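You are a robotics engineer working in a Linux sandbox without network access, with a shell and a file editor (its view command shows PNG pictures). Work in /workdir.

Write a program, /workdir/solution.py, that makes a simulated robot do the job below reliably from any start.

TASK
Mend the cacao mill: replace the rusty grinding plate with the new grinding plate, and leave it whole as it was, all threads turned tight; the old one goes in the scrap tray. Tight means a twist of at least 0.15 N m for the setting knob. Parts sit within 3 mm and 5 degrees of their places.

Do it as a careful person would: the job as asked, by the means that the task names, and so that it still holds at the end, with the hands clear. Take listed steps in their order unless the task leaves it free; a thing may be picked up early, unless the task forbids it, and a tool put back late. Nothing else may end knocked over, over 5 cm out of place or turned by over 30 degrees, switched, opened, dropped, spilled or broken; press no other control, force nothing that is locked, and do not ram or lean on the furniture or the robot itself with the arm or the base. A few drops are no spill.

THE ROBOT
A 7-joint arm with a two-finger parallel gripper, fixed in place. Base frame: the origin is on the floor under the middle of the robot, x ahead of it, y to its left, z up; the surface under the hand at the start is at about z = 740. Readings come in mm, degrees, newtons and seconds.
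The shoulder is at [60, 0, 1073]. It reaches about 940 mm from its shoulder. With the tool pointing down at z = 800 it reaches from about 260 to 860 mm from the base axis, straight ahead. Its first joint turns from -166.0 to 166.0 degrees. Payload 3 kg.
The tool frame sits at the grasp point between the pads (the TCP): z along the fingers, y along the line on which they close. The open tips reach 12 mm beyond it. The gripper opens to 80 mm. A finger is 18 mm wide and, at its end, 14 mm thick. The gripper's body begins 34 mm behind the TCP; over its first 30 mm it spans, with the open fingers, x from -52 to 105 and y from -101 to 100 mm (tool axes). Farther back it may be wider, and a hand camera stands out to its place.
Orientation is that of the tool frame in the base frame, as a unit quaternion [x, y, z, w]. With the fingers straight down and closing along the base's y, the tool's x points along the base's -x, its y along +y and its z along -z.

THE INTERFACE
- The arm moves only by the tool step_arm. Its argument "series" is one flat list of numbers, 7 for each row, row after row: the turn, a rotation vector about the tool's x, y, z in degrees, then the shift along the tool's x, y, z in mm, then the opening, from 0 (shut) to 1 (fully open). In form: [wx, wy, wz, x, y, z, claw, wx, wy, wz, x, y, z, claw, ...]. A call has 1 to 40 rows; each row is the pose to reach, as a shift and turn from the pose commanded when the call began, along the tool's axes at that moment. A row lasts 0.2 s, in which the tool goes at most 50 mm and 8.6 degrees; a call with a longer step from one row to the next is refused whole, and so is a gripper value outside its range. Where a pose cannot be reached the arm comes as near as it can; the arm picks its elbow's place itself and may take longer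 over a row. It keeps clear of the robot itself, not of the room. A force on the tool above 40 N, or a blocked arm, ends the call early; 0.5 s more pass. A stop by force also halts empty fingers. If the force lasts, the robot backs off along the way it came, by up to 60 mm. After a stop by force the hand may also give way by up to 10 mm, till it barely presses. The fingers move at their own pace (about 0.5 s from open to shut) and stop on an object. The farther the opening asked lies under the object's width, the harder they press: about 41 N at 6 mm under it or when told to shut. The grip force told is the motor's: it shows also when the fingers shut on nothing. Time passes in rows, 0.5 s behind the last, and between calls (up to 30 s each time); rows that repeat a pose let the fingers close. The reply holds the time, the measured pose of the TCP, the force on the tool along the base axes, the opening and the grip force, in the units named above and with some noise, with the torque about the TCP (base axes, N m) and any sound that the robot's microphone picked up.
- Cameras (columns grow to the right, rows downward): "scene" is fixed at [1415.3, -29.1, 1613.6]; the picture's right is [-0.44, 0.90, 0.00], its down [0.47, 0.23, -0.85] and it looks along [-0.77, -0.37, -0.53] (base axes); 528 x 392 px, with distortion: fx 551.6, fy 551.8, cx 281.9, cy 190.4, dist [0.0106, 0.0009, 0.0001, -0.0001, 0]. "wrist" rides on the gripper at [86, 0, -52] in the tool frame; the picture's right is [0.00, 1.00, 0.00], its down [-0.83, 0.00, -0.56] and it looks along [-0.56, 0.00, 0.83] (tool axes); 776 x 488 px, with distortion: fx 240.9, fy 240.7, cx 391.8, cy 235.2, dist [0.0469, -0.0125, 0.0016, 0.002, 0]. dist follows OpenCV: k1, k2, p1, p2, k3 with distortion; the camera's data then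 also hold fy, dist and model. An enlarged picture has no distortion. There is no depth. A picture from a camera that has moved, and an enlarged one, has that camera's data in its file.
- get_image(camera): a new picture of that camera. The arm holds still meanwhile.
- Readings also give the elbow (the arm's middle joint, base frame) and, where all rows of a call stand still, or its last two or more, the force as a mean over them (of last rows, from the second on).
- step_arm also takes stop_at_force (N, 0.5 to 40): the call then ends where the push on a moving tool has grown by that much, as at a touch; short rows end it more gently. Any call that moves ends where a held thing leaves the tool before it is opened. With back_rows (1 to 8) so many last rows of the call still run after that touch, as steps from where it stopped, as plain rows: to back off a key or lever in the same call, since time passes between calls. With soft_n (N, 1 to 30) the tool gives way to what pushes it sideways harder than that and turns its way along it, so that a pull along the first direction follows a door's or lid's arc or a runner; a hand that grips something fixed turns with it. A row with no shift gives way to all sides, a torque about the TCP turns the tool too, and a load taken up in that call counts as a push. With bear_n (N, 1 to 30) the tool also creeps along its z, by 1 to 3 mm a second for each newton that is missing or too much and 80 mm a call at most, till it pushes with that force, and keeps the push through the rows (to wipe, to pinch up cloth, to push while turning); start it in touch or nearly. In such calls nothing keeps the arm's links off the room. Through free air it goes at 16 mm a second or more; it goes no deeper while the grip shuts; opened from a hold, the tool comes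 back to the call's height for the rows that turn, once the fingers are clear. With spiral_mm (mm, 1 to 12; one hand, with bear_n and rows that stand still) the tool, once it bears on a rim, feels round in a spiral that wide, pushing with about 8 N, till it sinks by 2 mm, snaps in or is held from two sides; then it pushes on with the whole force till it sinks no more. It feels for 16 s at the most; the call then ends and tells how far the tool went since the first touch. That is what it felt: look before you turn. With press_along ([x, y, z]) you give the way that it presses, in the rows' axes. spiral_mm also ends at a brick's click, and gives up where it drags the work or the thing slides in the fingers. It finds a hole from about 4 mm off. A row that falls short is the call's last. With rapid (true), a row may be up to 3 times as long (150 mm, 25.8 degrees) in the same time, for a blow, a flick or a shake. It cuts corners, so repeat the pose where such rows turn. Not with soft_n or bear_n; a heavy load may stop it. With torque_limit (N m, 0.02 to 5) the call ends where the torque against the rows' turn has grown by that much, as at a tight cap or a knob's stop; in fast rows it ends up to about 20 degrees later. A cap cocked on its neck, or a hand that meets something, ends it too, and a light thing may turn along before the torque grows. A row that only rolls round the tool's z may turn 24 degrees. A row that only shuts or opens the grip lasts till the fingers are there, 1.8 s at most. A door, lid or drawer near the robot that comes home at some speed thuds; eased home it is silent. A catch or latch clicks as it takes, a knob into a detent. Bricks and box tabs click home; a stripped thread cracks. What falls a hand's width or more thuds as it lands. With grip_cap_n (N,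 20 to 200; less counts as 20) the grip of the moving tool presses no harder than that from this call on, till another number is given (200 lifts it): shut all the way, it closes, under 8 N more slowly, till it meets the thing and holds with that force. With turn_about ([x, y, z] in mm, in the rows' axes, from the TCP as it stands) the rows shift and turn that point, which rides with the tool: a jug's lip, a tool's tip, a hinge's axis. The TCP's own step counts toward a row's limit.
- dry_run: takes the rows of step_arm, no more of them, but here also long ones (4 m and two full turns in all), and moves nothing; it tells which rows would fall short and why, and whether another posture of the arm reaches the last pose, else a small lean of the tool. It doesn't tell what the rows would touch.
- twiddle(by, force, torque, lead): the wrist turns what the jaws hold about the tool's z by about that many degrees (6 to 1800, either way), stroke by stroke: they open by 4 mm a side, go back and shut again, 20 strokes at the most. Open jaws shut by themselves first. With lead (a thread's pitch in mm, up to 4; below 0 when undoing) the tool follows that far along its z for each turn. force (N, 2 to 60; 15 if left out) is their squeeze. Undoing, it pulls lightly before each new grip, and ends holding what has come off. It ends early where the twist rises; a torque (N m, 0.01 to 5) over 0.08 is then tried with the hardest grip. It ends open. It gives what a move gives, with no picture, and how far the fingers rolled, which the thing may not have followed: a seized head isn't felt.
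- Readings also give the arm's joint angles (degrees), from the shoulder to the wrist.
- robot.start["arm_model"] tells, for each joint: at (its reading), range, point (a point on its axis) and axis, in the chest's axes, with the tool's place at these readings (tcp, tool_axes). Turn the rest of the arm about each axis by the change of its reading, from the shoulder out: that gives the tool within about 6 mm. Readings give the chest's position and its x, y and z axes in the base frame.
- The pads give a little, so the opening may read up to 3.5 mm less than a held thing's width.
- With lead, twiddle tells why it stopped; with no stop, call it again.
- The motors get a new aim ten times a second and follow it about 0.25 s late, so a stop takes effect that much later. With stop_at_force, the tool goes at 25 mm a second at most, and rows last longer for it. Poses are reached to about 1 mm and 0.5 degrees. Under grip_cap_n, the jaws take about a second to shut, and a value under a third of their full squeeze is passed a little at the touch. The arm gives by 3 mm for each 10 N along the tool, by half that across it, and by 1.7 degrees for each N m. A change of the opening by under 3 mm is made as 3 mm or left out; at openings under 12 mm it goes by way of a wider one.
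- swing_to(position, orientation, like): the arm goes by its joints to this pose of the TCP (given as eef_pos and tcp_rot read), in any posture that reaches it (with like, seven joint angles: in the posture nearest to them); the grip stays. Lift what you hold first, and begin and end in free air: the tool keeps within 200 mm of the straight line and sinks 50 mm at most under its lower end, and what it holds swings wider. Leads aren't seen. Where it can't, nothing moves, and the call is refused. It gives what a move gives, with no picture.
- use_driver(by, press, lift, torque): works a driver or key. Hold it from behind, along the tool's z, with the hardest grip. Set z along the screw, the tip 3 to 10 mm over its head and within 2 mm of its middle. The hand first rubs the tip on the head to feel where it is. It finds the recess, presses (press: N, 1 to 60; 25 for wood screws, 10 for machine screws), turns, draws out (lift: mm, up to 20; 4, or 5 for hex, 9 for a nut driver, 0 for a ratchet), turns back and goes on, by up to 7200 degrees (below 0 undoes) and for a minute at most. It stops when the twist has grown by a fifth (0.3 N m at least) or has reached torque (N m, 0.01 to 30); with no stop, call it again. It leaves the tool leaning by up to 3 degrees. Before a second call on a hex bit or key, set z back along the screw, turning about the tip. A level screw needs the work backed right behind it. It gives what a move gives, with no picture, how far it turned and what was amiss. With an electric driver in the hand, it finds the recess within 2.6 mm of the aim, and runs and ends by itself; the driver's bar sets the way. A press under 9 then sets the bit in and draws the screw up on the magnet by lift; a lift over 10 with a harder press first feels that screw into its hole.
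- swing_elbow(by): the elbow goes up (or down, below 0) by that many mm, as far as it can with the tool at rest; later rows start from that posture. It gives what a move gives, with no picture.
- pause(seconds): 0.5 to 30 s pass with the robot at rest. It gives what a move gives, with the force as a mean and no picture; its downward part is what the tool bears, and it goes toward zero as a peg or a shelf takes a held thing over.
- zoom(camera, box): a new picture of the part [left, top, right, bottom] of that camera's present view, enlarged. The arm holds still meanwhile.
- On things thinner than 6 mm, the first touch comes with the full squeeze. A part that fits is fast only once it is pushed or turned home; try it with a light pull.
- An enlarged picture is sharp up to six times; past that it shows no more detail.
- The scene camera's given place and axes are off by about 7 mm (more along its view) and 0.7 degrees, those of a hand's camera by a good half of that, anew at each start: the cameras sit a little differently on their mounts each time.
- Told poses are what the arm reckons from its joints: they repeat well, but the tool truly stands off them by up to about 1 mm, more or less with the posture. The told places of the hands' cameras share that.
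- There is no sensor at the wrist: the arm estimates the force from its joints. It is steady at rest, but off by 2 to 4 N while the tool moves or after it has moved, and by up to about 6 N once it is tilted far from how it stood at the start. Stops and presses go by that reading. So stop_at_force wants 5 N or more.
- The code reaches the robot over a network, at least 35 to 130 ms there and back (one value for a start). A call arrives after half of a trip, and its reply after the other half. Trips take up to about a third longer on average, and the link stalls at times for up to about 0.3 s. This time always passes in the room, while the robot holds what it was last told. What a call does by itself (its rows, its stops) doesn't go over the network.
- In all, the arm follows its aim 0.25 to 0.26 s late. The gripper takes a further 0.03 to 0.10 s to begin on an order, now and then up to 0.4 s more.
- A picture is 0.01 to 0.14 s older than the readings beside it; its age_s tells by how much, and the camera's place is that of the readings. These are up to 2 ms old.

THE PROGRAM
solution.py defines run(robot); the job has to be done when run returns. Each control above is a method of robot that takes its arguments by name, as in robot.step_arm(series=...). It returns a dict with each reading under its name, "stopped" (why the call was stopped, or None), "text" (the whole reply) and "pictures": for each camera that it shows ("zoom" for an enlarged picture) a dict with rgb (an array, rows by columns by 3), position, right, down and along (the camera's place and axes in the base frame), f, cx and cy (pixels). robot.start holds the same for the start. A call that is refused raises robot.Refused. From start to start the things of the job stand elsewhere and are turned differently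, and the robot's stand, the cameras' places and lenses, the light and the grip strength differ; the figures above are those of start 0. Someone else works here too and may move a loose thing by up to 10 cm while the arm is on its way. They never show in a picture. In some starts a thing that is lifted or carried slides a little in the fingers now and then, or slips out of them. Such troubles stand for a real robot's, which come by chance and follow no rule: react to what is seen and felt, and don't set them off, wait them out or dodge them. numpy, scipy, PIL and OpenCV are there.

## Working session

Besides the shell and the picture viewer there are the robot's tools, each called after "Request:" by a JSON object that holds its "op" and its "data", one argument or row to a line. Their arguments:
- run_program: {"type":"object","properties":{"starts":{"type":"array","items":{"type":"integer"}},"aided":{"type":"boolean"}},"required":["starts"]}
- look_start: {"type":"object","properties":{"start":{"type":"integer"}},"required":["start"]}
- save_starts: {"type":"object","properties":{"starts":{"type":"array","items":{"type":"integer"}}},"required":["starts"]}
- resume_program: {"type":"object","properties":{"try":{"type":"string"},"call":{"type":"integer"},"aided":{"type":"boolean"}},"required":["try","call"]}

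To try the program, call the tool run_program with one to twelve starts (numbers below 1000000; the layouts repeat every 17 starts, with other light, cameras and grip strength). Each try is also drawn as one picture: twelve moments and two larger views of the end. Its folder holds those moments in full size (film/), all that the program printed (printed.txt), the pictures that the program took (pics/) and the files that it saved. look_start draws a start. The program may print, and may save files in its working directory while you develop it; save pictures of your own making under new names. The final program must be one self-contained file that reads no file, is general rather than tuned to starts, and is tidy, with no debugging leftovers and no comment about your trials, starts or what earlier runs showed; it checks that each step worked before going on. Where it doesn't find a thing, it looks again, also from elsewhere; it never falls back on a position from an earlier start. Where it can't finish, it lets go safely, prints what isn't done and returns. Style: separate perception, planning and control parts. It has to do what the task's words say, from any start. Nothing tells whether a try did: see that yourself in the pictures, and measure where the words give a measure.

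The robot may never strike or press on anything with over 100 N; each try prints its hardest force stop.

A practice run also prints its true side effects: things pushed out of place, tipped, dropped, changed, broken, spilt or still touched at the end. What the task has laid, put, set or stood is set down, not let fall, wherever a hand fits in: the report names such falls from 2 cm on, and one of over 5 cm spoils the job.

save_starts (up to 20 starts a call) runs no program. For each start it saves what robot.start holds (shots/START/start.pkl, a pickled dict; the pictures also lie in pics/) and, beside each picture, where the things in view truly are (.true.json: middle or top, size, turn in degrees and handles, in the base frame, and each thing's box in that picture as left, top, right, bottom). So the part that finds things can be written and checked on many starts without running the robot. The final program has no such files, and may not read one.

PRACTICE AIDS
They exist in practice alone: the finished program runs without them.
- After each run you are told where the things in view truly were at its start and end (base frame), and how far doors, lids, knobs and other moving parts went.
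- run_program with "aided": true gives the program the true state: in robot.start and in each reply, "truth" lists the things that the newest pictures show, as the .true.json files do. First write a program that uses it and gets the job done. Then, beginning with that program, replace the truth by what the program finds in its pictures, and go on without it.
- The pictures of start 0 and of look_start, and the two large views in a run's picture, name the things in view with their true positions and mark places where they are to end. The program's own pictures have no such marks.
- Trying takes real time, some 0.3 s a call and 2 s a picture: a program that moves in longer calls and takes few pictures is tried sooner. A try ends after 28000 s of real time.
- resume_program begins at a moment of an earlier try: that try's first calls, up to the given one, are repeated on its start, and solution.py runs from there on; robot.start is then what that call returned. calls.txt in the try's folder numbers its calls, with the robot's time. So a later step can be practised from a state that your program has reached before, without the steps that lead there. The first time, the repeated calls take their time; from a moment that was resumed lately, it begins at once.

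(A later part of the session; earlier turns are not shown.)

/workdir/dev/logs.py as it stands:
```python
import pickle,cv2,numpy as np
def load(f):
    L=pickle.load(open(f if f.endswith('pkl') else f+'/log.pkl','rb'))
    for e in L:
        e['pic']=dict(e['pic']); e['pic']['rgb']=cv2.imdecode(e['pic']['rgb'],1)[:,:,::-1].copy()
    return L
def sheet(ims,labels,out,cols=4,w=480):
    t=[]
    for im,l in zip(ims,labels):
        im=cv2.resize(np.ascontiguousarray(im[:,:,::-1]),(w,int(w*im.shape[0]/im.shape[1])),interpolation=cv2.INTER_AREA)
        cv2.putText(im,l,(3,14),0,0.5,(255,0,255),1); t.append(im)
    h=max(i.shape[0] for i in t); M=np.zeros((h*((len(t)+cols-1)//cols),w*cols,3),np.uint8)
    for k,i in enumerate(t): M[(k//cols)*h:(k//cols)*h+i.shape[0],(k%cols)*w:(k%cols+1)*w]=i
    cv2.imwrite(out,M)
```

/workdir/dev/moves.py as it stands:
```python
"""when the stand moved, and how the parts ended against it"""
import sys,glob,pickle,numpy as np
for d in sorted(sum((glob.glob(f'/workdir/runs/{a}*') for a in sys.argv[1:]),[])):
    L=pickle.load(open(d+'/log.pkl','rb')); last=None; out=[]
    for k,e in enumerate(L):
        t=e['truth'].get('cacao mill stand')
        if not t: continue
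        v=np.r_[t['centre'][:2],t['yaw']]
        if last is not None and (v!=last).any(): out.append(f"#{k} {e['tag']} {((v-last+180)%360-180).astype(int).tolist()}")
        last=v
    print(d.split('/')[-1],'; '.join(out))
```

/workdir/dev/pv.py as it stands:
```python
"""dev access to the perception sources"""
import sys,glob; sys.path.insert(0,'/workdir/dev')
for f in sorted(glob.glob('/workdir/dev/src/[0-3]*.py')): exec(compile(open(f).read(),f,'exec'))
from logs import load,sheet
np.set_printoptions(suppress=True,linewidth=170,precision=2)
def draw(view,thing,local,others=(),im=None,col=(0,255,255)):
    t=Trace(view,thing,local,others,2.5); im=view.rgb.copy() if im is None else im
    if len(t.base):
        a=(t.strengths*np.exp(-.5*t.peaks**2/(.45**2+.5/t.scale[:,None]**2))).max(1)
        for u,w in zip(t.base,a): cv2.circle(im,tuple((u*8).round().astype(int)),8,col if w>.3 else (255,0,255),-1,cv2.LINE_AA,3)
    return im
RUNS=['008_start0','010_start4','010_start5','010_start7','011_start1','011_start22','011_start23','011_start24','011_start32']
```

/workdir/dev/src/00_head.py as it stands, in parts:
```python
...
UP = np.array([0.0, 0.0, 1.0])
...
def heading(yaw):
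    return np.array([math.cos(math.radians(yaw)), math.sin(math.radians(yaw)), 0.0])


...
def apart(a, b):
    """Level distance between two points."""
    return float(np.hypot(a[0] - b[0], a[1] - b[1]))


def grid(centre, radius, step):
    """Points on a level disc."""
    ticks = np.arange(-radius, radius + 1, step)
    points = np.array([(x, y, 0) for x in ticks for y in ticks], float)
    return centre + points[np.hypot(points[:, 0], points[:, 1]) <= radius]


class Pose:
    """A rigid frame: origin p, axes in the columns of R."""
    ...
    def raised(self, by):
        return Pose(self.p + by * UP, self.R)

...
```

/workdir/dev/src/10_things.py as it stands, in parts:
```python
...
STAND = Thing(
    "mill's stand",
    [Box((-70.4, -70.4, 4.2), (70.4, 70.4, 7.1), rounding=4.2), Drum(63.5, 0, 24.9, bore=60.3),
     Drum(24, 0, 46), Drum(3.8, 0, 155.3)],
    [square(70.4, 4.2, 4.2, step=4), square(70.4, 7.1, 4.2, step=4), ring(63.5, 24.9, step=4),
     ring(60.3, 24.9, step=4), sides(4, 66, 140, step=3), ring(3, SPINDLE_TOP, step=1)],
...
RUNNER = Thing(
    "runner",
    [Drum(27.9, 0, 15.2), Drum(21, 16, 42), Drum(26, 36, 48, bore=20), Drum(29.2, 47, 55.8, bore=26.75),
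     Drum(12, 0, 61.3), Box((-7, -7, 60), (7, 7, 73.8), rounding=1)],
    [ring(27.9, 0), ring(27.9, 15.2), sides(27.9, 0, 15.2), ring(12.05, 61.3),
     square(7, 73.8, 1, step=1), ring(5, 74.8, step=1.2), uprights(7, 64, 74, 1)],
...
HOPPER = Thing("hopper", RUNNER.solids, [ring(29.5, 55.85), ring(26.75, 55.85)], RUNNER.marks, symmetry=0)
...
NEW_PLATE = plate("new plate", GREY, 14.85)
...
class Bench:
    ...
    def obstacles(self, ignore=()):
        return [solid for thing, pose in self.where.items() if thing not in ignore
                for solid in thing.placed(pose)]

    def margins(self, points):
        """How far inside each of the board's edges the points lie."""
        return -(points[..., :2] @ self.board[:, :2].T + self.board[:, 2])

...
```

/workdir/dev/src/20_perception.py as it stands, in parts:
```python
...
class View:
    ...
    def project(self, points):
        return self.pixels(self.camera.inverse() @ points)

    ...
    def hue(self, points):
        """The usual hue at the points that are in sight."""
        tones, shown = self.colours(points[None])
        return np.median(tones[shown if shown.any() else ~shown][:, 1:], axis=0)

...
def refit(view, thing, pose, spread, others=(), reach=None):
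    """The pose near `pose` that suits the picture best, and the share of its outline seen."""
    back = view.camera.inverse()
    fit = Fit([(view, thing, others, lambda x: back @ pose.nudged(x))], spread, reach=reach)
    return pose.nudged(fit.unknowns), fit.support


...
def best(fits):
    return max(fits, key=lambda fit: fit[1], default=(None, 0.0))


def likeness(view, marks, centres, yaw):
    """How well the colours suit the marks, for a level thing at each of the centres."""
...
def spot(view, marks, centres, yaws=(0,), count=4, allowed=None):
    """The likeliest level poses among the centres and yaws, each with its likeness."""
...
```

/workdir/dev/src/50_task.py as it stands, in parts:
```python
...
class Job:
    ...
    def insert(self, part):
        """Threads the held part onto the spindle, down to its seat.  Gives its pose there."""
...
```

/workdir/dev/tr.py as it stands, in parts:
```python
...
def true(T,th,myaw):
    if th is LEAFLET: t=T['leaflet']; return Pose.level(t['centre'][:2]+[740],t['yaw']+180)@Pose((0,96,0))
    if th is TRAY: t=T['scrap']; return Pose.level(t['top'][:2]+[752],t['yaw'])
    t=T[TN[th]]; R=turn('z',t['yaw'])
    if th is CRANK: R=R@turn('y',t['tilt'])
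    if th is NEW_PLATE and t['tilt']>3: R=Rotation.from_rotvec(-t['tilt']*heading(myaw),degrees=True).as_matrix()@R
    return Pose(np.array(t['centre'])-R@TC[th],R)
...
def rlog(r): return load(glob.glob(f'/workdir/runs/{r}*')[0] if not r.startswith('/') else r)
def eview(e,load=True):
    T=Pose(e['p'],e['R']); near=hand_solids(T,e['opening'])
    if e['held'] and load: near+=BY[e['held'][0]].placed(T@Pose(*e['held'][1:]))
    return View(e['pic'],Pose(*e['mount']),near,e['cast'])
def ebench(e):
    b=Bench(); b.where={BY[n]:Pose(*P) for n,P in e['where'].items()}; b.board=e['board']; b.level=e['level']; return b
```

Request:
{"op": "run_program", "data": {
  "starts": [102,104,106,110,112],
  "aided": true
}}

```text
start 102: the program ran to its end; ended at 821 s after 388 calls; force stops 0; side effects: none; picture: runs/018_start102/film.png
truly, at the start (base frame, mm): grinding plate middle [469.0, -557.0, 760.0], turned -30.0 degrees; mill runner middle [605.0, -467.0, 851.0], turned 180.0 degrees; copper hopper middle [605.0, -467.0, 850.0], turned 180.0 degrees; mill crank middle [565.0, -467.0, 898.0], turned 180.0 degrees; setting knob middle [605.0, -467.0, 905.0], turned -180.0 degrees; rusty grinding plate middle [605.0, -467.0, 806.0], turned 180.0 degrees; scrap top [325.0, -427.0, 756.0], turned -180.0 degrees
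truly, at the end (base frame, mm): grinding plate middle [606.0, -468.0, 806.0], turned 0.0 degrees; mill runner middle [605.0, -468.0, 851.0], turned -178.0 degrees; copper hopper middle [605.0, -468.0, 850.0], turned -178.0 degrees; mill crank middle [566.0, -468.0, 899.0], turned -180.0 degrees; setting knob middle [605.0, -467.0, 904.0], turned 165.0 degrees; rusty grinding plate middle [340.0, -428.0, 764.0], turned 130.0 degrees; scrap top [325.0, -427.0, 756.0], turned 180.0 degrees; cacao mill stand middle [605.0, -467.0, 830.0], turned 180.0 degrees; cacao mill work board middle [605.0, -427.0, 746.0], turned -180.0 degrees
Done: find the mill, the tray and the new plate
Done: unscrew the setting knob
Done: take off the crank
Done: take off the runner and hopper
Done: put the rusty plate in the scrap tray
Done: fit the new plate
Done: fit the runner and hopper
Done: fit the crank
Done: screw the setting knob tight
Done: see that the rusty plate is still in the tray

start 104: the program ran to its end; ended at 794 s after 356 calls; force stops 0; side effects: none; picture: runs/018_start104/film.png
truly, at the start (base frame, mm): grinding plate middle [706.0, 236.0, 760.0], turned -25.0 degrees; mill runner middle [645.0, 369.0, 851.0], turned -45.0 degrees; copper hopper middle [645.0, 369.0, 850.0], turned -45.0 degrees; mill crank middle [673.0, 341.0, 898.0], turned -45.0 degrees; setting knob middle [645.0, 369.0, 905.0], turned -45.0 degrees; rusty grinding plate middle [645.0, 369.0, 806.0], turned -45.0 degrees; scrap top [815.0, 143.0, 756.0], turned -45.0 degrees
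truly, at the end (base frame, mm): grinding plate middle [644.0, 369.0, 806.0], turned 45.0 degrees; mill runner middle [644.0, 370.0, 851.0], turned -43.0 degrees; copper hopper middle [644.0, 370.0, 850.0], turned -43.0 degrees; mill crank middle [672.0, 342.0, 899.0], turned -45.0 degrees; setting knob middle [645.0, 369.0, 904.0], turned 69.0 degrees; rusty grinding plate middle [802.0, 155.0, 764.0], turned -20.0 degrees; scrap top [815.0, 143.0, 756.0], turned -45.0 degrees; cacao mill stand middle [645.0, 369.0, 830.0], turned -45.0 degrees; cacao mill work board middle [617.0, 341.0, 746.0], turned -45.0 degrees; leaflet middle [861.0, 552.0, 873.0], turned -38.0 degrees
Done: find the mill, the tray and the new plate
Done: unscrew the setting knob
Done: take off the crank
Done: take off the runner and hopper
Done: put the rusty plate in the scrap tray
Done: fit the new plate
Done: fit the runner and hopper
Done: fit the crank
Done: screw the setting knob tight
Done: see that the rusty plate is still in the tray

start 106: the program ran to its end; ended at 844 s after 387 calls; force stops 0; side effects: none; picture: runs/018_start106/film.png
truly, at the start (base frame, mm): grinding plate middle [668.0, 47.0, 760.0], turned 168.0 degrees; mill runner middle [793.0, 133.0, 851.0], turned -135.0 degrees; copper hopper middle [793.0, 133.0, 850.0], turned -135.0 degrees; mill crank middle [765.0, 105.0, 898.0], turned -135.0 degrees; setting knob middle [793.0, 133.0, 905.0], turned -135.0 degrees; rusty grinding plate middle [793.0, 133.0, 806.0], turned -135.0 degrees; scrap top [726.0, -101.0, 756.0], turned 172.0 degrees
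truly, at the end (base frame, mm): grinding plate middle [794.0, 133.0, 806.0], turned 135.0 degrees; mill runner middle [794.0, 133.0, 851.0], turned -135.0 degrees; copper hopper middle [794.0, 134.0, 850.0], turned -135.0 degrees; mill crank middle [766.0, 106.0, 899.0], turned -137.0 degrees; setting knob middle [794.0, 133.0, 904.0], turned -104.0 degrees; rusty grinding plate middle [729.0, -86.0, 764.0], turned -140.0 degrees; scrap top [726.0, -101.0, 756.0], turned 172.0 degrees; cacao mill stand middle [794.0, 133.0, 830.0], turned -135.0 degrees; cacao mill work board middle [765.0, 161.0, 746.0], turned -135.0 degrees; scrap tray middle [726.0, -101.0, 762.0], turned 172.0 degrees
Done: find the mill, the tray and the new plate
Done: unscrew the setting knob
Done: take off the crank
Done: take off the runner and hopper
Done: put the rusty plate in the scrap tray
Done: fit the new plate
Done: fit the runner and hopper
Done: fit the crank
Done: screw the setting knob tight
Done: see that the rusty plate is still in the tray

start 110: the program ran to its end; ended at 638 s after 369 calls; force stops 0; side effects: none; picture: runs/018_start110/film.png
truly, at the start (base frame, mm): grinding plate middle [370.0, 575.0, 760.0], turned 169.0 degrees; mill runner middle [150.0, 652.0, 851.0], turned -45.0 degrees; copper hopper middle [150.0, 652.0, 850.0], turned -45.0 degrees; mill crank middle [178.0, 624.0, 898.0], turned -45.0 degrees; setting knob middle [150.0, 652.0, 905.0], turned -45.0 degrees; rusty grinding plate middle [150.0, 652.0, 806.0], turned -45.0 degrees; scrap top [320.0, 426.0, 756.0], turned -45.0 degrees; scrap tray middle [320.0, 426.0, 762.0], turned -45.0 degrees; cacao mill stand middle [150.0, 652.0, 830.0], turned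 -45.0 degrees; cacao mill work board middle [122.0, 624.0, 746.0], turned -45.0 degrees
truly, at the end (base frame, mm): grinding plate middle [149.0, 652.0, 806.0], turned -135.0 degrees; mill runner middle [149.0, 652.0, 851.0], turned -44.0 degrees; copper hopper middle [142.0, 645.0, 853.0], turned -44.0 degrees; mill crank middle [17.0, 584.0, 775.0], turned -45.0 degrees; setting knob middle [-11.0, 712.0, 764.0], turned -29.0 degrees; rusty grinding plate middle [320.0, 425.0, 764.0], turned -90.0 degrees; scrap top [320.0, 426.0, 756.0], turned -45.0 degrees; cacao mill stand middle [150.0, 652.0, 830.0], turned -45.0 degrees; cacao mill work board middle [121.0, 624.0, 746.0], turned -45.0 degrees; leaflet middle [341.0, 907.0, 873.0], turned -37.0 degrees; scrap tray middle [320.0, 426.0, 762.0], turned -45.0 degrees
Done: find the mill, the tray and the new plate
Setback: the setting knob slipped out of the fingers
Done: unscrew the setting knob
Setback: the crank did not touch down where it should
Done: take off the crank
Setback: the runner slipped out of the fingers
Done: take off the runner and hopper
Setback: the rusty plate slipped out of the fingers
Done: put the rusty plate in the scrap tray
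Done: fit the new plate
Setback: the runner slipped out of the fingers
Setback: the fingers did not get hold of the runner
Setback: the hopper is not on the runner
Setback: the hopper is not on the runner
Setback: the hopper is not on the runner
Setback: the hopper is not on the runner
Setback: the hopper is not on the runner
Setback: the hopper is not on the runner
Stopped: too many setbacks
Not done: fit the runner and hopper; fit the crank; screw the setting knob tight; see that the rusty plate is still in the tray

start 112: the program ran to its end; ended at 811 s after 371 calls; force stops 0; side effects: none; picture: runs/018_start112/film.png
truly, at the start (base frame, mm): grinding plate middle [650.0, 174.0, 760.0], turned 161.0 degrees; mill runner middle [717.0, 305.0, 851.0], turned -90.0 degrees; copper hopper middle [717.0, 305.0, 850.0], turned -90.0 degrees; mill crank middle [717.0, 265.0, 898.0], turned -90.0 degrees; setting knob middle [717.0, 305.0, 905.0], turned -90.0 degrees; rusty grinding plate middle [717.0, 305.0, 806.0], turned -90.0 degrees; scrap top [764.0, 140.0, 756.0], turned 86.0 degrees
truly, at the end (base frame, mm): grinding plate middle [716.0, 305.0, 806.0], turned -179.0 degrees; mill runner middle [716.0, 304.0, 851.0], turned -88.0 degrees; copper hopper middle [716.0, 304.0, 850.0], turned -88.0 degrees; mill crank middle [716.0, 265.0, 899.0], turned -91.0 degrees; setting knob middle [716.0, 305.0, 904.0], turned 92.0 degrees; rusty grinding plate middle [762.0, 123.0, 764.0], turned 70.0 degrees; scrap top [764.0, 140.0, 756.0], turned 86.0 degrees; cacao mill stand middle [716.0, 305.0, 830.0], turned -90.0 degrees; cacao mill work board middle [677.0, 305.0, 746.0], turned -90.0 degrees; scrap tray middle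 [764.0, 140.0, 762.0], turned 86.0 degrees
Done: find the mill, the tray and the new plate
Done: unscrew the setting knob
Done: take off the crank
Done: take off the runner and hopper
Done: put the rusty plate in the scrap tray
Done: fit the new plate
Done: fit the runner and hopper
Done: fit the crank
Done: screw the setting knob tight
Done: see that the rusty plate is still in the tray
```

```bash
cd /workdir && python dev/brief.py 018 | cut -c1-170 | head -90; python dev/moves.py 018
```

```text
== 018_start102
  31.7 calibrated [-2.1  0.3 -2. ] [-0.1 -0.1 -0.2] err [ 0.2 -0.7  0.7] yaw 0.3 tilt 0/0 752.6615577459044 0.6481341365860325
  38.8   measure crank err [ 1.  -0.4  4.4] yaw 1.3 tilt 3/2 sup 0.64 #12
  38.8   measure new plate NONE true [469.0, -557.0, 760.0] yaw -30.0 tilt 0 sup 0.08 #16
  38.8   measure new plate NONE true [469.0, -557.0, 760.0] yaw -30.0 tilt 0 sup 0.09 #17
  38.8   measure new plate NONE true [469.0, -557.0, 760.0] yaw -30.0 tilt 0 sup 0.09 #18
  38.8   measure new plate NONE true [469.0, -557.0, 760.0] yaw -30.0 tilt 0 sup 0.11 #19
  60.6   measure new plate NONE true [469.0, -557.0, 760.0] yaw -30.0 tilt 0 sup 0.08 #21
  60.6   measure new plate NONE true [469.0, -557.0, 760.0] yaw -30.0 tilt 0 sup 0.09 #22
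  60.6   measure new plate NONE true [469.0, -557.0, 760.0] yaw -30.0 tilt 0 sup 0.10 #23
  60.6   measure new plate NONE true [469.0, -557.0, 760.0] yaw -30.0 tilt 0 sup 0.13 #24
  70.1   measure new plate NONE true [469.0, -557.0, 760.0] yaw -30.0 tilt 0 sup 0.17 #26
  70.1   measure new plate NONE true [469.0, -557.0, 760.0] yaw -30.0 tilt 0 sup 0.18 #27
  70.1   measure new plate NONE true [469.0, -557.0, 760.0] yaw -30.0 tilt 0 sup 0.16 #28
  70.1   measure new plate NONE true [469.0, -557.0, 760.0] yaw -30.0 tilt 0 sup 0.19 #29
 348.2   measure crank err [-1.6 -1.8  3.5] yaw 0.6 tilt 3/5 sup 0.79 #45
 498.3   feel False [-0.2  0.2 13.5] [-1.9  5.7 -2.1]
 501.1   spiral [ 605.6 -467.9  816.5] sank
 531.9   feel False [ 0.1  0.4 83.3] [-0.7  2.8 -2.6]
 540.3   spiral [ 605.3 -468.   891.4] sank
 577.6   spiral [ 607.3 -468.2  890.5] sank
 611.9   feel False [ 0.3  0.1 13.4] [0.5 1.6 0.6]
 615.0   spiral [ 605.1 -467.2  922.9] sank
 818.7   measure scrap tray err [ 1.1 -3.1 -0.3] yaw 0.2 tilt 0/0 sup 0.61 #95
  min gap 80 twiddles 14 min sup mill' 0.68 crank 0.64 scrap 0.56 new p 0.75 setti 0.6 runne 0.72 rusty 0.75 hoppe 0.93
== 018_start104
  33.6 calibrated [ 2.4  3.1 -9.2] [-0.2  0.2 -0.4] err [-1.3  0.4  0.6] yaw 0.2 tilt 0/0 752.6356354352359 0.7081702030111795
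 457.6   measure runner err [-1.2  0.4  0.9] yaw 2.6 tilt 0/0 sup 0.75 #53
 498.9   measure crank NONE true [469.0, 632.0, 775.0] yaw 17.0 tilt 0 sup 0.07 #60
 502.9 FIND crank
 547.5   spiral [644.9 370.2 890.2] sank
  min gap 77 twiddles 13 min sup mill' 0.44 crank 0.65 scrap 0.6 new p 0.8 setti 0.64 runne 0.74 rusty 0.79 hoppe 0.93
== 018_start106
  32.6 calibrated [-1.6 -2.9 -2.7] [-0.1  0.   0.5] err [ 1.  -0.   0.2] yaw -0.0 tilt 0/0 752.2141906264997 0.5876092818789204
  40.0   measure crank err [ 0.3 -0.2  3.5] yaw 0.4 tilt 2/2 sup 0.70 #12
 333.1   measure crank err [ 0.4 -1.3  3.3] yaw 0.1 tilt 2/5 sup 0.80 #30
 571.6   measure mill's stand NONE true [793.0, 133.0, 830.0] yaw -135.0 tilt 0 sup 0.00 #64
 571.6 FIND mill's stand
 571.6   measure mill's stand NONE true [793.0, 133.0, 830.0] yaw -135.0 tilt 0 sup 0.00 #66
 571.6   measure mill's stand NONE true [793.0, 133.0, 830.0] yaw -135.0 tilt 0 sup 0.15 #67
  min gap 78 twiddles 14 min sup mill' 0.68 crank 0.65 scrap 0.63 new p 0.72 setti 0.64 runne 0.72 rusty 0.75 hoppe 0.92
== 018_start110
  29.8 calibrated [-2.4  4.4 -0.9] [ 0.1  0.2 -0.4] err [-0.6 -1.  -0.6] yaw -0.1 tilt 0/0 751.3880803254248 0.7567392288313874
  63.0   measure new plate NONE true [370.0, 575.0, 760.0] yaw 169.0 tilt 0 sup 0.11 #26
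  63.0   measure new plate NONE true [370.0, 575.0, 760.0] yaw 169.0 tilt 0 sup 0.11 #27
  63.0   measure new plate NONE true [370.0, 575.0, 760.0] yaw 169.0 tilt 0 sup 0.12 #28
  63.0   measure new plate NONE true [370.0, 575.0, 760.0] yaw 169.0 tilt 0 sup 0.13 #29
  69.4   measure new plate NONE true [370.0, 575.0, 760.0] yaw 169.0 tilt 0 sup 0.11 #31
  69.4   measure new plate NONE true [370.0, 575.0, 760.0] yaw 169.0 tilt 0 sup 0.11 #32
  69.4   measure new plate NONE true [370.0, 575.0, 760.0] yaw 169.0 tilt 0 sup 0.13 #33
  69.4   measure new plate NONE true [370.0, 575.0, 760.0] yaw 169.0 tilt 0 sup 0.11 #34
 292.1    !! stopped in row 12: the held thing left the tool [] [-12.1, 710.5, 818.0] [0.9, 0.3, -1.6] [65.0, 57.2, 40.8, 82.9, -41.6, 55.8, -105.8]
 292.1 TROUBLE ('the setting knob slipped out of the fingers',)
 292.1 BACK_OFF
 294.8 FIND setting knob
 352.8   feel False [ 0.4  0.8 25.6] [ 2.  -0.5 -0.2]
 352.8 TROUBLE ('the crank did not touch down where it should',)
 352.8 BACK_OFF
 356.6   held crank err [ 0.8 -0.5 -0.1] yaw -0.1 tilt 0/0 ('slid', array([-0. ,  0. ,  9.6]), 0.0) sup 0.75 #60
 386.7    !! stopped in row 9: the held thing left the tool [] [148.5, 650.3, 945.2] [0.4, 1.1, -0.6] [53.0, 30.4, 33.4, 100.8, -19.9, 54.6, -40.6]
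 386.7 TROUBLE ('the runner slipped out of the fingers',)
 386.7 BACK_OFF
 389.4 FIND runner
 452.9    !! stopped in row 14: the held thing left the tool ['heard: thud'] [287.1, 462.2, 873.7] [0.5, 0.7, -2.2] [61.9, 25.7, 13.6, 115.8, -41.2, 72.8, -30.3]
 452.9 TROUBLE ('the rusty plate slipped out of the fingers',)
 452.9 BACK_OFF
 455.7 FIND rusty plate
 550.9    !! stopped in row 4: the held thing left the tool [] [-65.2, 733.3, 897.3] [0.7, 1.1, -0.3] [78.5, 50.6, 30.8, 74.3, -26.9, 62.1, -24.5]
 550.9 TROUBLE ('the runner slipped out of the fingers',)
 550.9 BACK_OFF
 553.6 FIND runner
 569.5 TROUBLE ('the fingers did not get hold of the runner',)
 569.5 BACK_OFF
 572.2 FIND runner
 572.2   measure runner NONE true [-110.0, 744.0, 789.0] yaw -42.0 tilt 0 sup 0.30 #97
 618.9   measure hopper NONE sup 0.31 #105
 618.9 TROUBLE ('the hopper is not on the runner',)
 618.9 BACK_OFF
 622.4   measure hopper NONE sup 0.32 #106
 622.4 TROUBLE ('the hopper is not on the runner',)
 622.4 BACK_OFF
 625.0   measure hopper NONE sup 0.31 #107
 625.0 TROUBLE ('the hopper is not on the runner',)
 625.0 BACK_OFF
 627.5   measure hopper NONE sup 0.30 #108
 627.5 TROUBLE ('the hopper is not on the runner',)
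 627.5 BACK_OFF
 630.1   measure hopper NONE sup 0.31 #109
 630.1 TROUBLE ('the hopper is not on the runner',)
 630.1 BACK_OFF
018_start102 #92 t761 [0, 0, 0]
018_start104 
018_start106 #82 t754 [1, 0, 0]
018_start110 
018_start112 #58 t523 [-1, 0, 0]
```

```bash
cd /workdir && sed -n '/ 5[34][0-9].[0-9] FETCH runner/,/ 622.4/p' runs/018_start110/trace.txt | cut -c1-170; cat > /tmp/a.py <<'E'
import sys,time; sys.path.insert(0,'/workdir/dev')
from tr import *
L=rlog('018_start110')
ims=[];ks=(91,93,94,95,97,98,99,100,101,103,104,105)
for k in ks:
    e=L[k]; v=eview(e); t=e['truth']; ims.append(v.rgb)
    print(k,e['tag'],e['p'],[ (t[n]['centre'],t[n]['yaw'],t[n]['tilt']) for n in ('mill runner','copper hopper')])
print(t['copper hopper'],t['mill runner'])
sheet(ims,[str(k) for k in ks],'/tmp/s.png',3,620) 
E
python /tmp/a.py
```

```text
 530.7 FETCH runner
 534.8   at [-111.7  750.2  872.3] [137.   0.   0.] q [ 85.  59.  30.  63. -28.  65. -23.] gap 140
 534.8   measure runner err [-0.6 -1.1 -0.3] yaw -0.9 tilt 0/0 sup 0.74 #89
 539.4   feel True [ 0.1  0.1 -0.4] [ 0.5  1.4 -0.3]
 540.3   measure runner err [-0.5 -1.3 -0.3] yaw -0.6 tilt 0/0 sup 0.77 #90
 547.0   shut 15.9 [ 1.2  2.  -0.4]
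 549.1   held runner err [ 0.3 -1.  -0.6] yaw -0.6 tilt 0/0 ('slid', array([0.6, 0. , 0.2]), 0.0) sup 0.82 #91
 549.1 INSERT runner
 550.9    !! stopped in row 4: the held thing left the tool; the commanded pose is now the measured one [] [-65.2, 733.3, 897.3] [0.7, 1.1, -0.3] [78.5, 50.6, 30.8, 74.3,
 550.9 TROUBLE ('the runner slipped out of the fingers',)
 550.9 BACK_OFF 
 553.6 FIND runner
 553.6   measure runner err [-0.5 -1.1 -0.6] yaw -0.7 tilt 0/0 sup 0.77 #93
 553.6 FETCH runner
 556.5   at [-107.3  745.9  872.2] [137.  -0.  -0.] q [ 84.  57.  30.  66. -28.  64. -22.] gap 140
 556.5   measure runner err [-0.5 -1.3 -0.3] yaw -0.7 tilt 0/0 sup 0.71 #94
 561.1   feel True [-0.1  0.1 -0.3] [ 0.1 -0.3 -1.1]
 562.1   measure runner err [-0.4 -1.  -0.3] yaw 0.1 tilt 0/0 sup 0.75 #95
 569.5   shut 20.9 [ 0.  -0.4 -1. ]
 569.5 TROUBLE ('the fingers did not get hold of the runner',)
 569.5 BACK_OFF 
 572.2 FIND runner
 572.2   measure runner NONE true [-110.0, 744.0, 789.0] yaw -42.0 tilt 0 sup 0.30 #97
 572.2   measure runner err [-0.3 -0.6 -0.3] yaw -0.4 tilt 0/0 sup 0.74 #98
 572.2 FETCH runner
 575.9   at [-109.6  743.3  871.7] [138.  -0.   0.] q [ 84.  57.  30.  66. -28.  64. -23.] gap 139
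 575.9   measure runner err [-0.3 -0.7 -0.3] yaw 0.2 tilt 0/0 sup 0.70 #99
 580.5   feel True [0.  0.1 0.3] [ 1.9 -0.3 -0.7]
 585.3   measure runner err [-0.3 -0.4 -0.3] yaw 0.3 tilt 0/0 sup 0.74 #100
 592.2   shut 15.9 [0.9 0.5 0.8]
 594.3   held runner err [ 0.4 -0.1 -0.9] yaw 0.1 tilt 0/0 ('slid', array([0.4, 0. , 0.5]), 0.0) sup 0.74 #101
 594.3 INSERT runner
 599.0   at [149.8 652.2 994.5] [136.   0.   0.] q [ 53.  27.  34.  98. -17.  60. -43.] gap 182
 599.0   measure mill's stand err [-0.5 -1.3 -0.6] yaw -0.1 tilt 0/0 sup 0.75 #102
 599.0   held runner err [-0.3 -0.1 -0.4] yaw -0.2 tilt 0/0 ('slid', array([-0.,  0., -0.]), 0.0) sup 0.74 #103
 614.7   feel False [-0.4  0.1  5.1] [ 0.9  0.1 -2.5]
 618.9   measure runner err [-0.4 -1.1 -0.1] yaw -1.2 tilt 0/0 sup 0.68 #104
 618.9   measure hopper NONE sup 0.31 #105
 618.9 TROUBLE ('the hopper is not on the runner',)
 618.9 BACK_OFF 
 622.4   measure hopper NONE sup 0.32 #106
91 t549 [-111.1  750.5  872.1] [([-111.0, 751.0, 834.0], -42.0, 0), ([-111.0, 749.0, 833.0], -44.0, 0)]
93 t554 [-65.5 733.2 897.3] [([-107.0, 747.0, 789.0], -42.0, 0), ([-112.0, 741.0, 791.0], -46.0, 9)]
94 t556 [-107.3  745.9  872.2] [([-107.0, 747.0, 789.0], -42.0, 0), ([-112.0, 741.0, 791.0], -46.0, 9)]
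95 t562 [-107.6  745.8  827.1] [([-107.0, 747.0, 789.0], -42.0, 0), ([-112.0, 741.0, 791.0], -46.0, 9)]
97 t572 [-107.5  746.   827.2] [([-110.0, 744.0, 789.0], -42.0, 0), ([-116.0, 737.0, 791.0], -41.0, 10)]
98 t572 [-107.5  746.   827.2] [([-110.0, 744.0, 789.0], -42.0, 0), ([-116.0, 737.0, 791.0], -41.0, 10)]
99 t576 [-109.6  743.3  871.7] [([-110.0, 744.0, 789.0], -42.0, 0), ([-116.0, 737.0, 791.0], -41.0, 10)]
100 t585 [-110.6  743.3  827.3] [([-110.0, 744.0, 789.0], -42.0, 0), ([-116.0, 737.0, 791.0], -41.0, 10)]
101 t594 [-109.9  744.   872. ] [([-110.0, 744.0, 834.0], -42.0, 0), ([-116.0, 737.0, 836.0], -41.0, 10)]
103 t599 [149.8 652.2 994.5] [([150.0, 652.0, 956.0], -44.0, 0), ([143.0, 645.0, 958.0], -44.0, 9)]
104 t619 [148.8 651.4 995.7] [([149.0, 652.0, 851.0], -44.0, 0), ([142.0, 645.0, 853.0], -44.0, 10)]
105 t619 [148.8 651.4 995.7] [([149.0, 652.0, 851.0], -44.0, 0), ([142.0, 645.0, 853.0], -44.0, 10)]
{'name': 'copper hopper', 'centre': [142.0, 645.0, 853.0], 'size': [59.0, 56.0, 40.0], 'yaw': -44.0, 'tilt': 10, 'foot_top_z': [829.0, 878.0]} {'name': 'mill runner', 'centre': [149.0, 652.0, 851.0], 'size': [56.0, 56.0, 75.0], 'yaw': -44.0, 'tilt': 0, 'foot_top_z': [814.0, 889.0]}
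```

View /tmp/s.png

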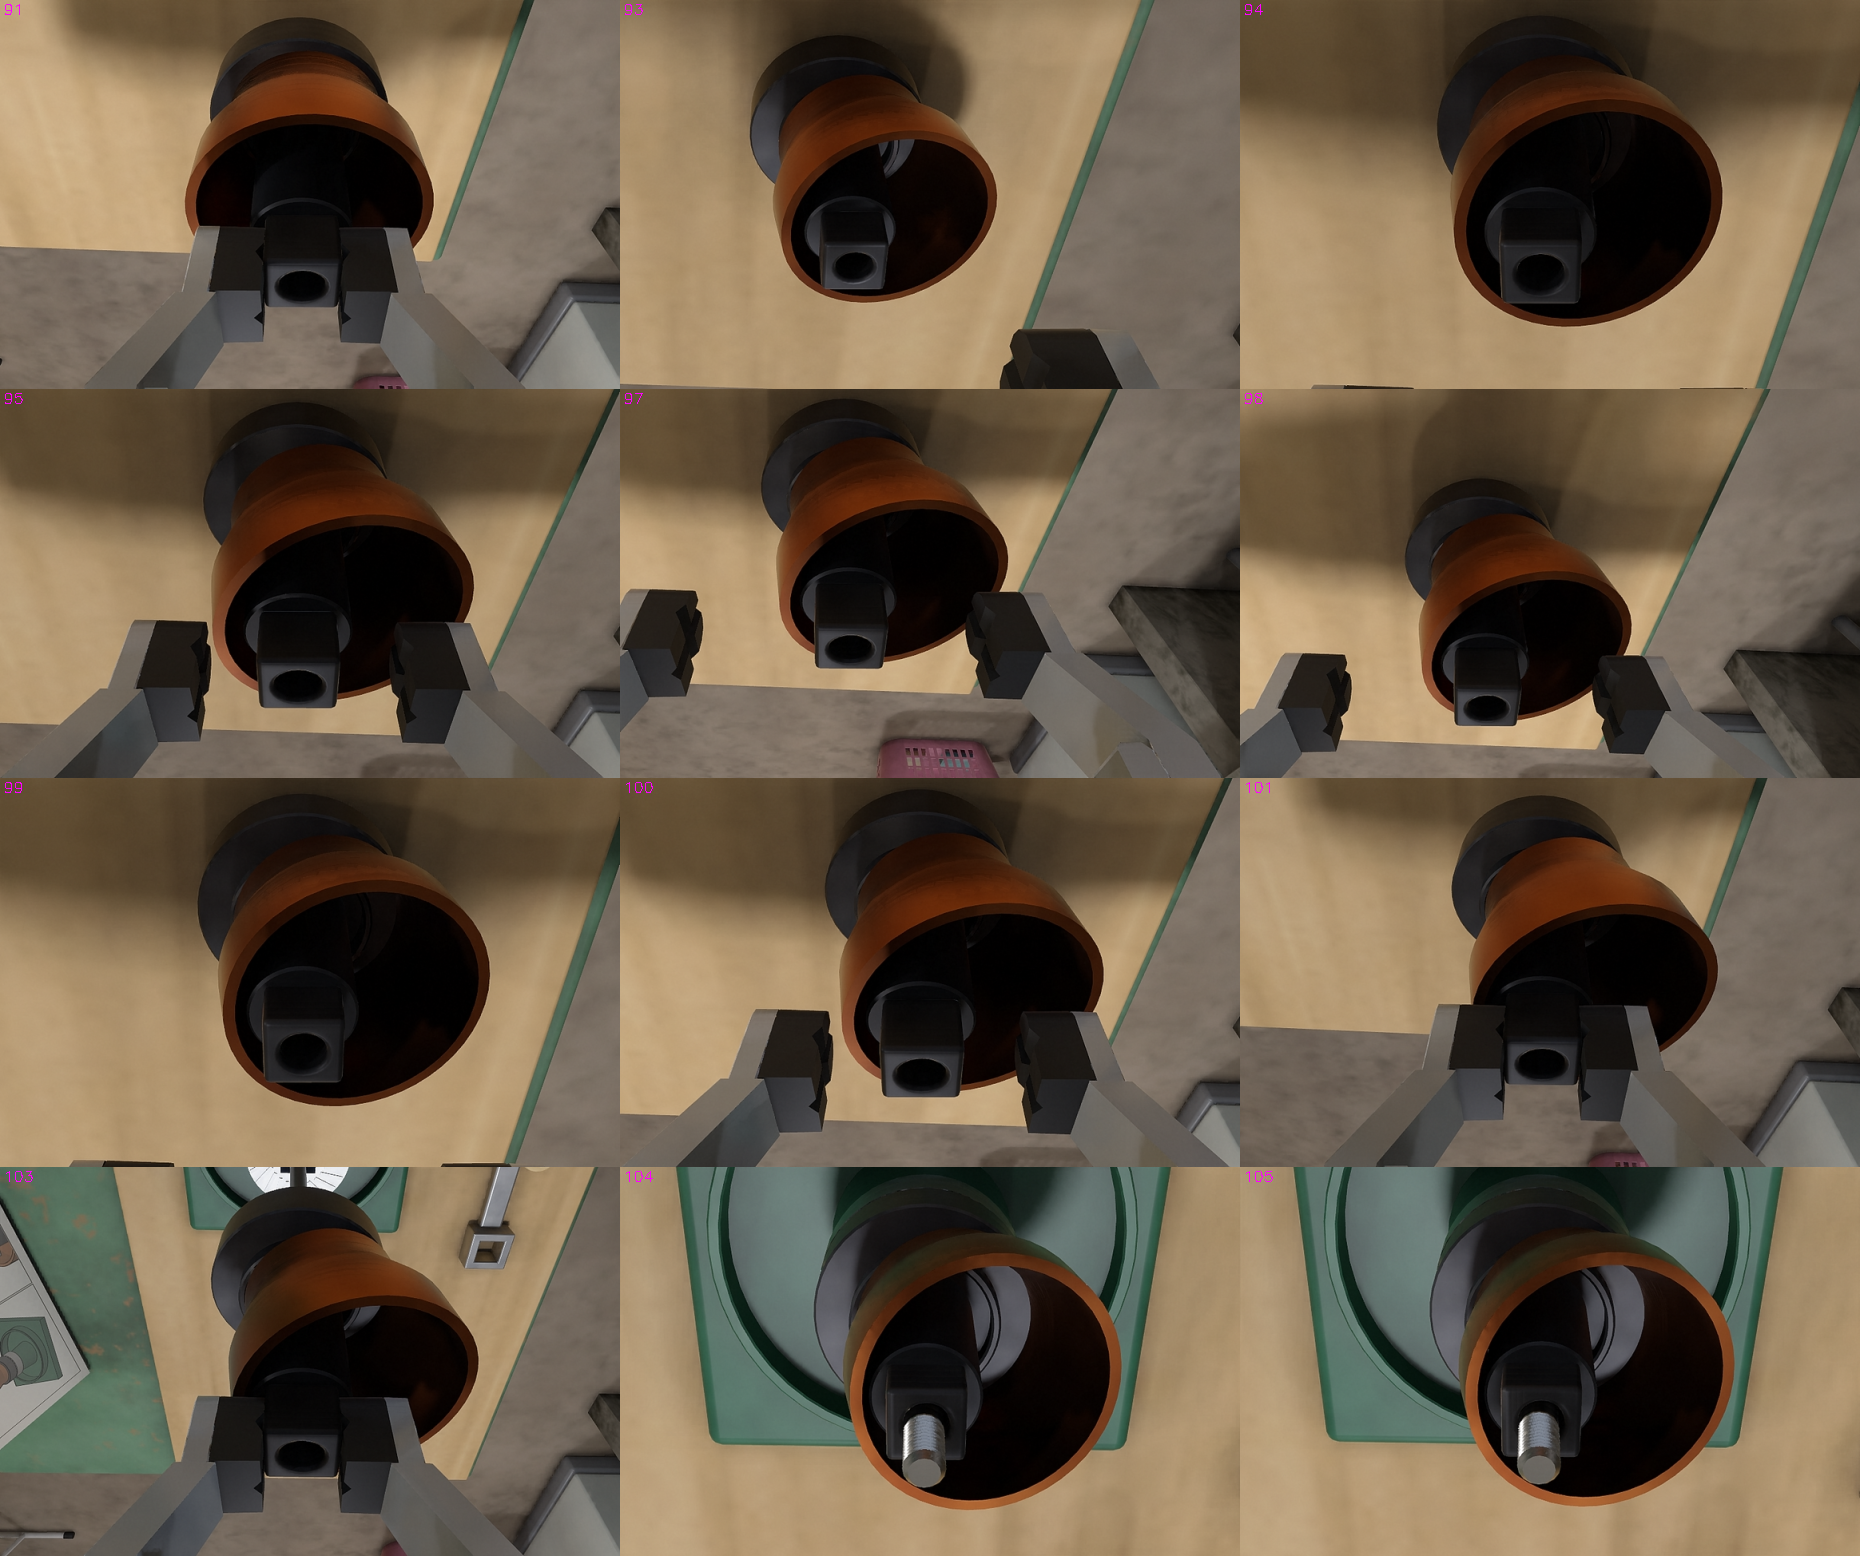

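```bash
cd /workdir && cat > /tmp/a.py <<'E'
import sys,time; sys.path.insert(0,'/workdir/dev')
from tr import *
ims=[];lab=[]
for r,ks in (('018_start102',(15,20,25)),('018_start110',(15,20,25,30,35))):
  L=rlog(r)
  for k in ks:
    e=L[k]; v=eview(e); b=ebench(e); P=true(e['truth'],NEW_PLATE,0)
    if not np.any(v.distortion): print(r,k,'zoom'); continue
    c=grid(np.r_[b.where[STAND].p[:2],b.level],560,8); c=c[b.margins(c).min(axis=1)>-120]
    g=spot(v,NEW_PLATE.marks,c,(0,),count=12); im=v.rgb.copy()
    for q,s in g: cv2.circle(im,tuple(v.project(q.raised(15).p).astype(int)),10,(0,0,255),1)
    cv2.circle(im,tuple(v.project(P.raised(15).p).astype(int)),24,(255,0,0),1)
    print(r,k,[(int(apart(q.p,P.p)),round(s,2)) for q,s in g[:8]],'true',likeness(v,NEW_PLATE.marks,P.p[None],0),v.hue(P@NEW_PLATE.marks[0][1]))
    ims.append(im); lab.append(str(k))
sheet(ims,lab,'/tmp/s.png',3,620) 
E
python /tmp/a.py
```

```text
018_start102 15 [(6, 0.13), (218, 0.08), (69, 0.04), (397, 0.04), (265, 0.04), (339, 0.04), (208, 0.03), (251, 0.03)] true [0.11] [ 0.04 -0.06]
018_start102 20 [(6, 0.13), (218, 0.08), (69, 0.04), (261, 0.04), (397, 0.04), (339, 0.03), (208, 0.03), (554, 0.02)] true [0.11] [ 0.04 -0.06]
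018_start102 25 [(190, 0.07), (323, 0.06), (236, 0.05), (359, 0.03), (110, 0.03), (131, 0.03), (404, 0.03), (425, 0.02)] true [0.] [ 0.17 -0.32]
018_start110 15 zoom
018_start110 20 zoom
018_start110 25 [(349, 0.1), (268, 0.08), (302, 0.05), (189, 0.04), (357, 0.03), (429, 0.03), (348, 0.03), (329, 0.03)] true [0.] [ 0.18 -0.33]
018_start110 30 [(349, 0.1), (261, 0.08), (302, 0.05), (189, 0.05), (357, 0.04), (329, 0.03), (434, 0.03), (348, 0.03)] true [0.] [ 0.18 -0.33]
018_start110 35 [(6, 0.3), (286, 0.09), (265, 0.05), (170, 0.05), (196, 0.05), (439, 0.04), (173, 0.04), (301, 0.04)] true [0.32] [ 0.01 -0.02]
```

View /tmp/s.png

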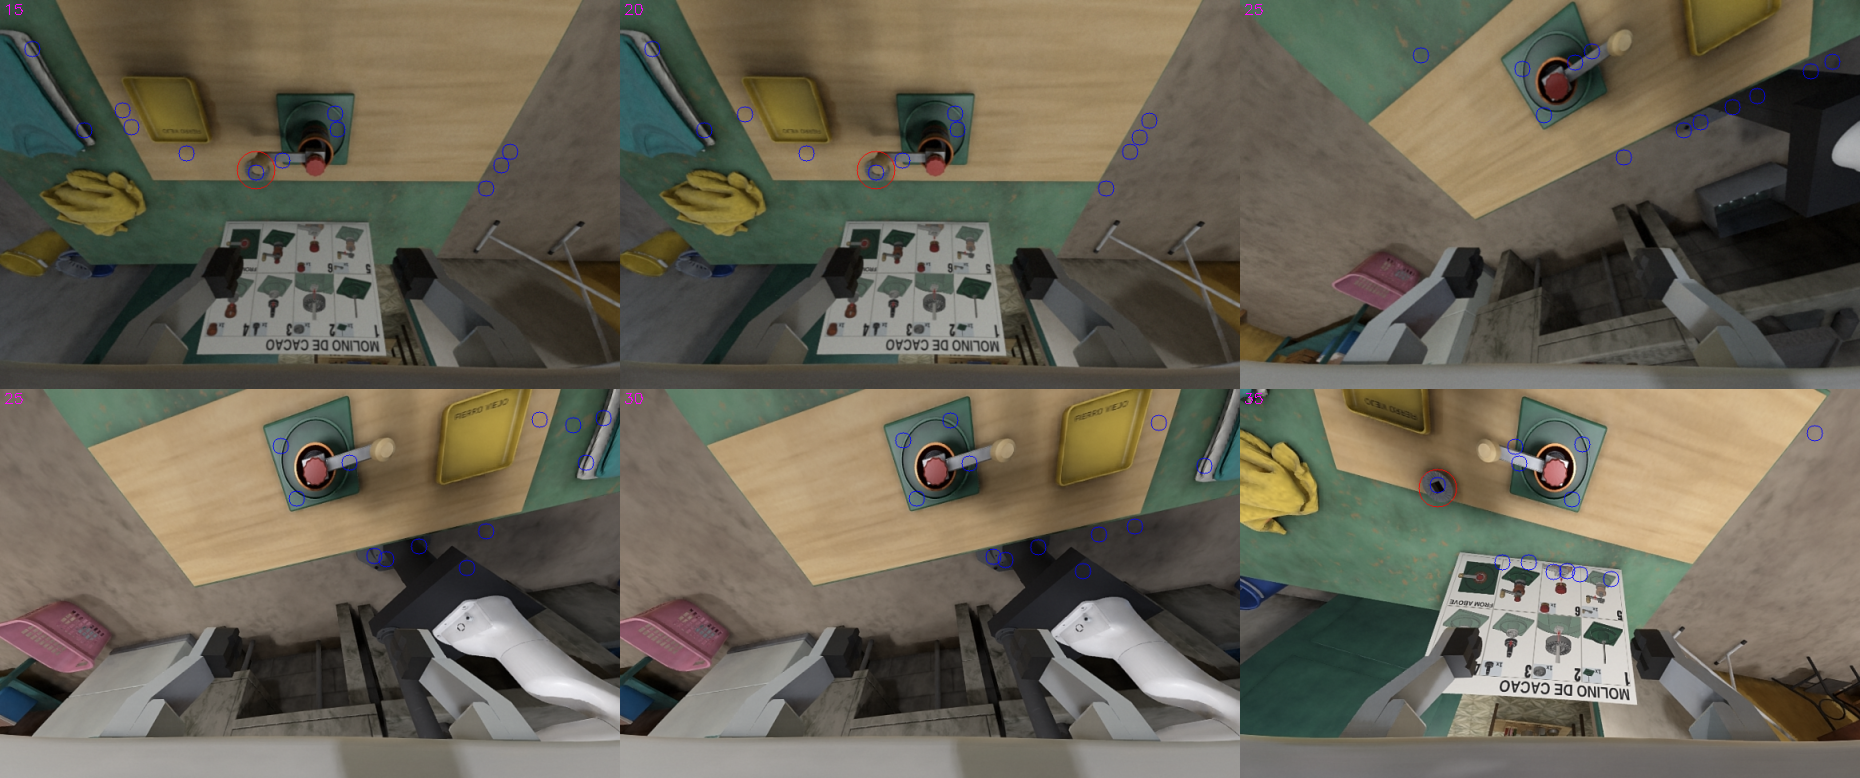

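```bash
cd /workdir && cat > /tmp/a.py <<'E'
import sys,time; sys.path.insert(0,'/workdir/dev')
from tr import *
def cocked(runner):
    return [runner]+[runner@Pose(3*heading(y)+3*UP,Rotation.from_rotvec(9.5*heading(y+90),degrees=True).as_matrix()) for y in range(0,360,45)]
ims=[]
for r,ks in (('018_start110',(89,90,91,93,94,95,99,100,101,104,105)),('016_start22',(40,41,42,43,68,69)),):
  L=rlog(r)
  for k in ks:
    e=L[k]; v=eview(e,False); b=ebench(e); P=true(e['truth'],RUNNER,0); t=e['truth']['copper hopper']
    fits=[refit(v,HOPPER,g,(4,4,3,5,5,0) if g.tilt>8 else (3,3,1,0,0,0),b.obstacles((RUNNER,)),reach=8) for g in cocked(P)]
    Q,s=best(fits); print(r,k,'level',round(fits[0][1],2),'best',round(s,2),'tilt',round(Q.tilt,1),t['tilt'],'err',Q@(0,0,36)-t['centre'],'off',Q@(0,0,36)-P@(0,0,36),'base',Q@(0,0,16)-P@(0,0,16))
E
python /tmp/a.py; grep -n " 55[0-6]\.[0-9] s" runs/018_start110/calls.txt
```

```text
018_start110 89 level 0.9 best 0.9 tilt 0.2 0 err [-0.27 -1.31 -0.66] off [-1.27 -3.31 -0.16] base [-1.2  -3.33 -0.16]
018_start110 90 level 0.86 best 0.86 tilt 0.2 0 err [-0.22 -1.48 -0.67] off [-1.22 -3.48 -0.17] base [-1.17 -3.52 -0.17]
018_start110 91 level 0.91 best 0.91 tilt 0.0 0 err [-0.55 -1.14 -1.03] off [-0.55 -3.14 -0.53] base [-0.55 -3.14 -0.53]
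018_start110 93 level 0.38 best 0.9 tilt 9.4 9 err [ 0.13 -1.41 -0.4 ] off [-4.87 -7.41  3.1 ] base [-2.67 -5.02  3.37]
018_start110 94 level 0.16 best 0.92 tilt 9.3 9 err [-0.04 -1.51 -0.34] off [-5.04 -7.51  3.16] base [-2.86 -5.1   3.43]
018_start110 95 level 0.19 best 0.77 tilt 9.3 9 err [ 0.04 -1.24 -0.22] off [-4.96 -7.24  3.28] base [-2.82 -4.82  3.54]
018_start110 99 level 0.15 best 0.91 tilt 9.5 10 err [ 0.07 -0.69 -0.18] off [-5.93 -7.69  3.32] base [-3.75 -5.2   3.6 ]
018_start110 100 level 0.17 best 0.76 tilt 9.5 10 err [ 0.13 -0.42 -0.19] off [-5.87 -7.42  3.31] base [-3.66 -4.95  3.58]
018_start110 101 level 0.11 best 0.81 tilt 11.2 10 err [ 0.56 -0.87  0.61] off [-5.44 -7.87  4.11] base [-3.   -4.86  4.49]
018_start110 104 level 0.16 best 0.91 tilt 9.7 10 err [-0.21 -1.34  0.03] off [-7.21 -8.34  3.53] base [-4.85 -5.96  3.81]
018_start110 105 level 0.15 best 0.91 tilt 9.7 10 err [-0.15 -1.33  0.05] off [-7.15 -8.33  3.55] base [-4.79 -5.95  3.83]
016_start22 40 level 0.91 best 0.91 tilt 0.4 0 err [ 0.53 -1.66  0.7 ] off [ 1.53 -0.66  1.2 ] base [ 1.49 -0.79  1.2 ]
016_start22 41 level 0.91 best 0.91 tilt 0.4 0 err [ 0.11 -1.81  0.83] off [ 1.11 -0.81  1.33] base [ 1.12 -0.93  1.33]
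016_start22 42 level 0.86 best 0.86 tilt 0.0 0 err [ 0.47 -1.14  0.29] off [ 1.47 -0.14  0.79] base [ 1.47 -0.14  0.79]
016_start22 43 level 0.86 best 0.87 tilt 0.3 0 err [ 0.2  -1.64  0.03] off [ 2.2  -0.64  0.53] base [ 2.28 -0.71  0.53]
016_start22 68 level 0.0 best 0.35 tilt 11.3 0 err [ -4.29 -12.31   2.53] off [ -3.29 -11.31   3.03] base [-2.15 -7.55  3.42]
016_start22 69 level 0.85 best 0.85 tilt 0.0 0 err [ 1.16 -1.13  0.59] off [ 2.16 -0.13  1.09] base [ 2.16 -0.13  1.09]
301:301 550.9 s step_arm
302:302 552.7 s step_arm
303:303 553.6 s step_arm
304:304 553.7 s get_image
305:305 553.9 s zoom
306:306 556.5 s step_arm
307:307 556.5 s zoom
```

Request:
{"op": "save_starts", "data": {
  "starts": [110]
}}

```text
shots/110: start.pkl, pics/000_scene.true.json, pics/000_wrist.true.json
```

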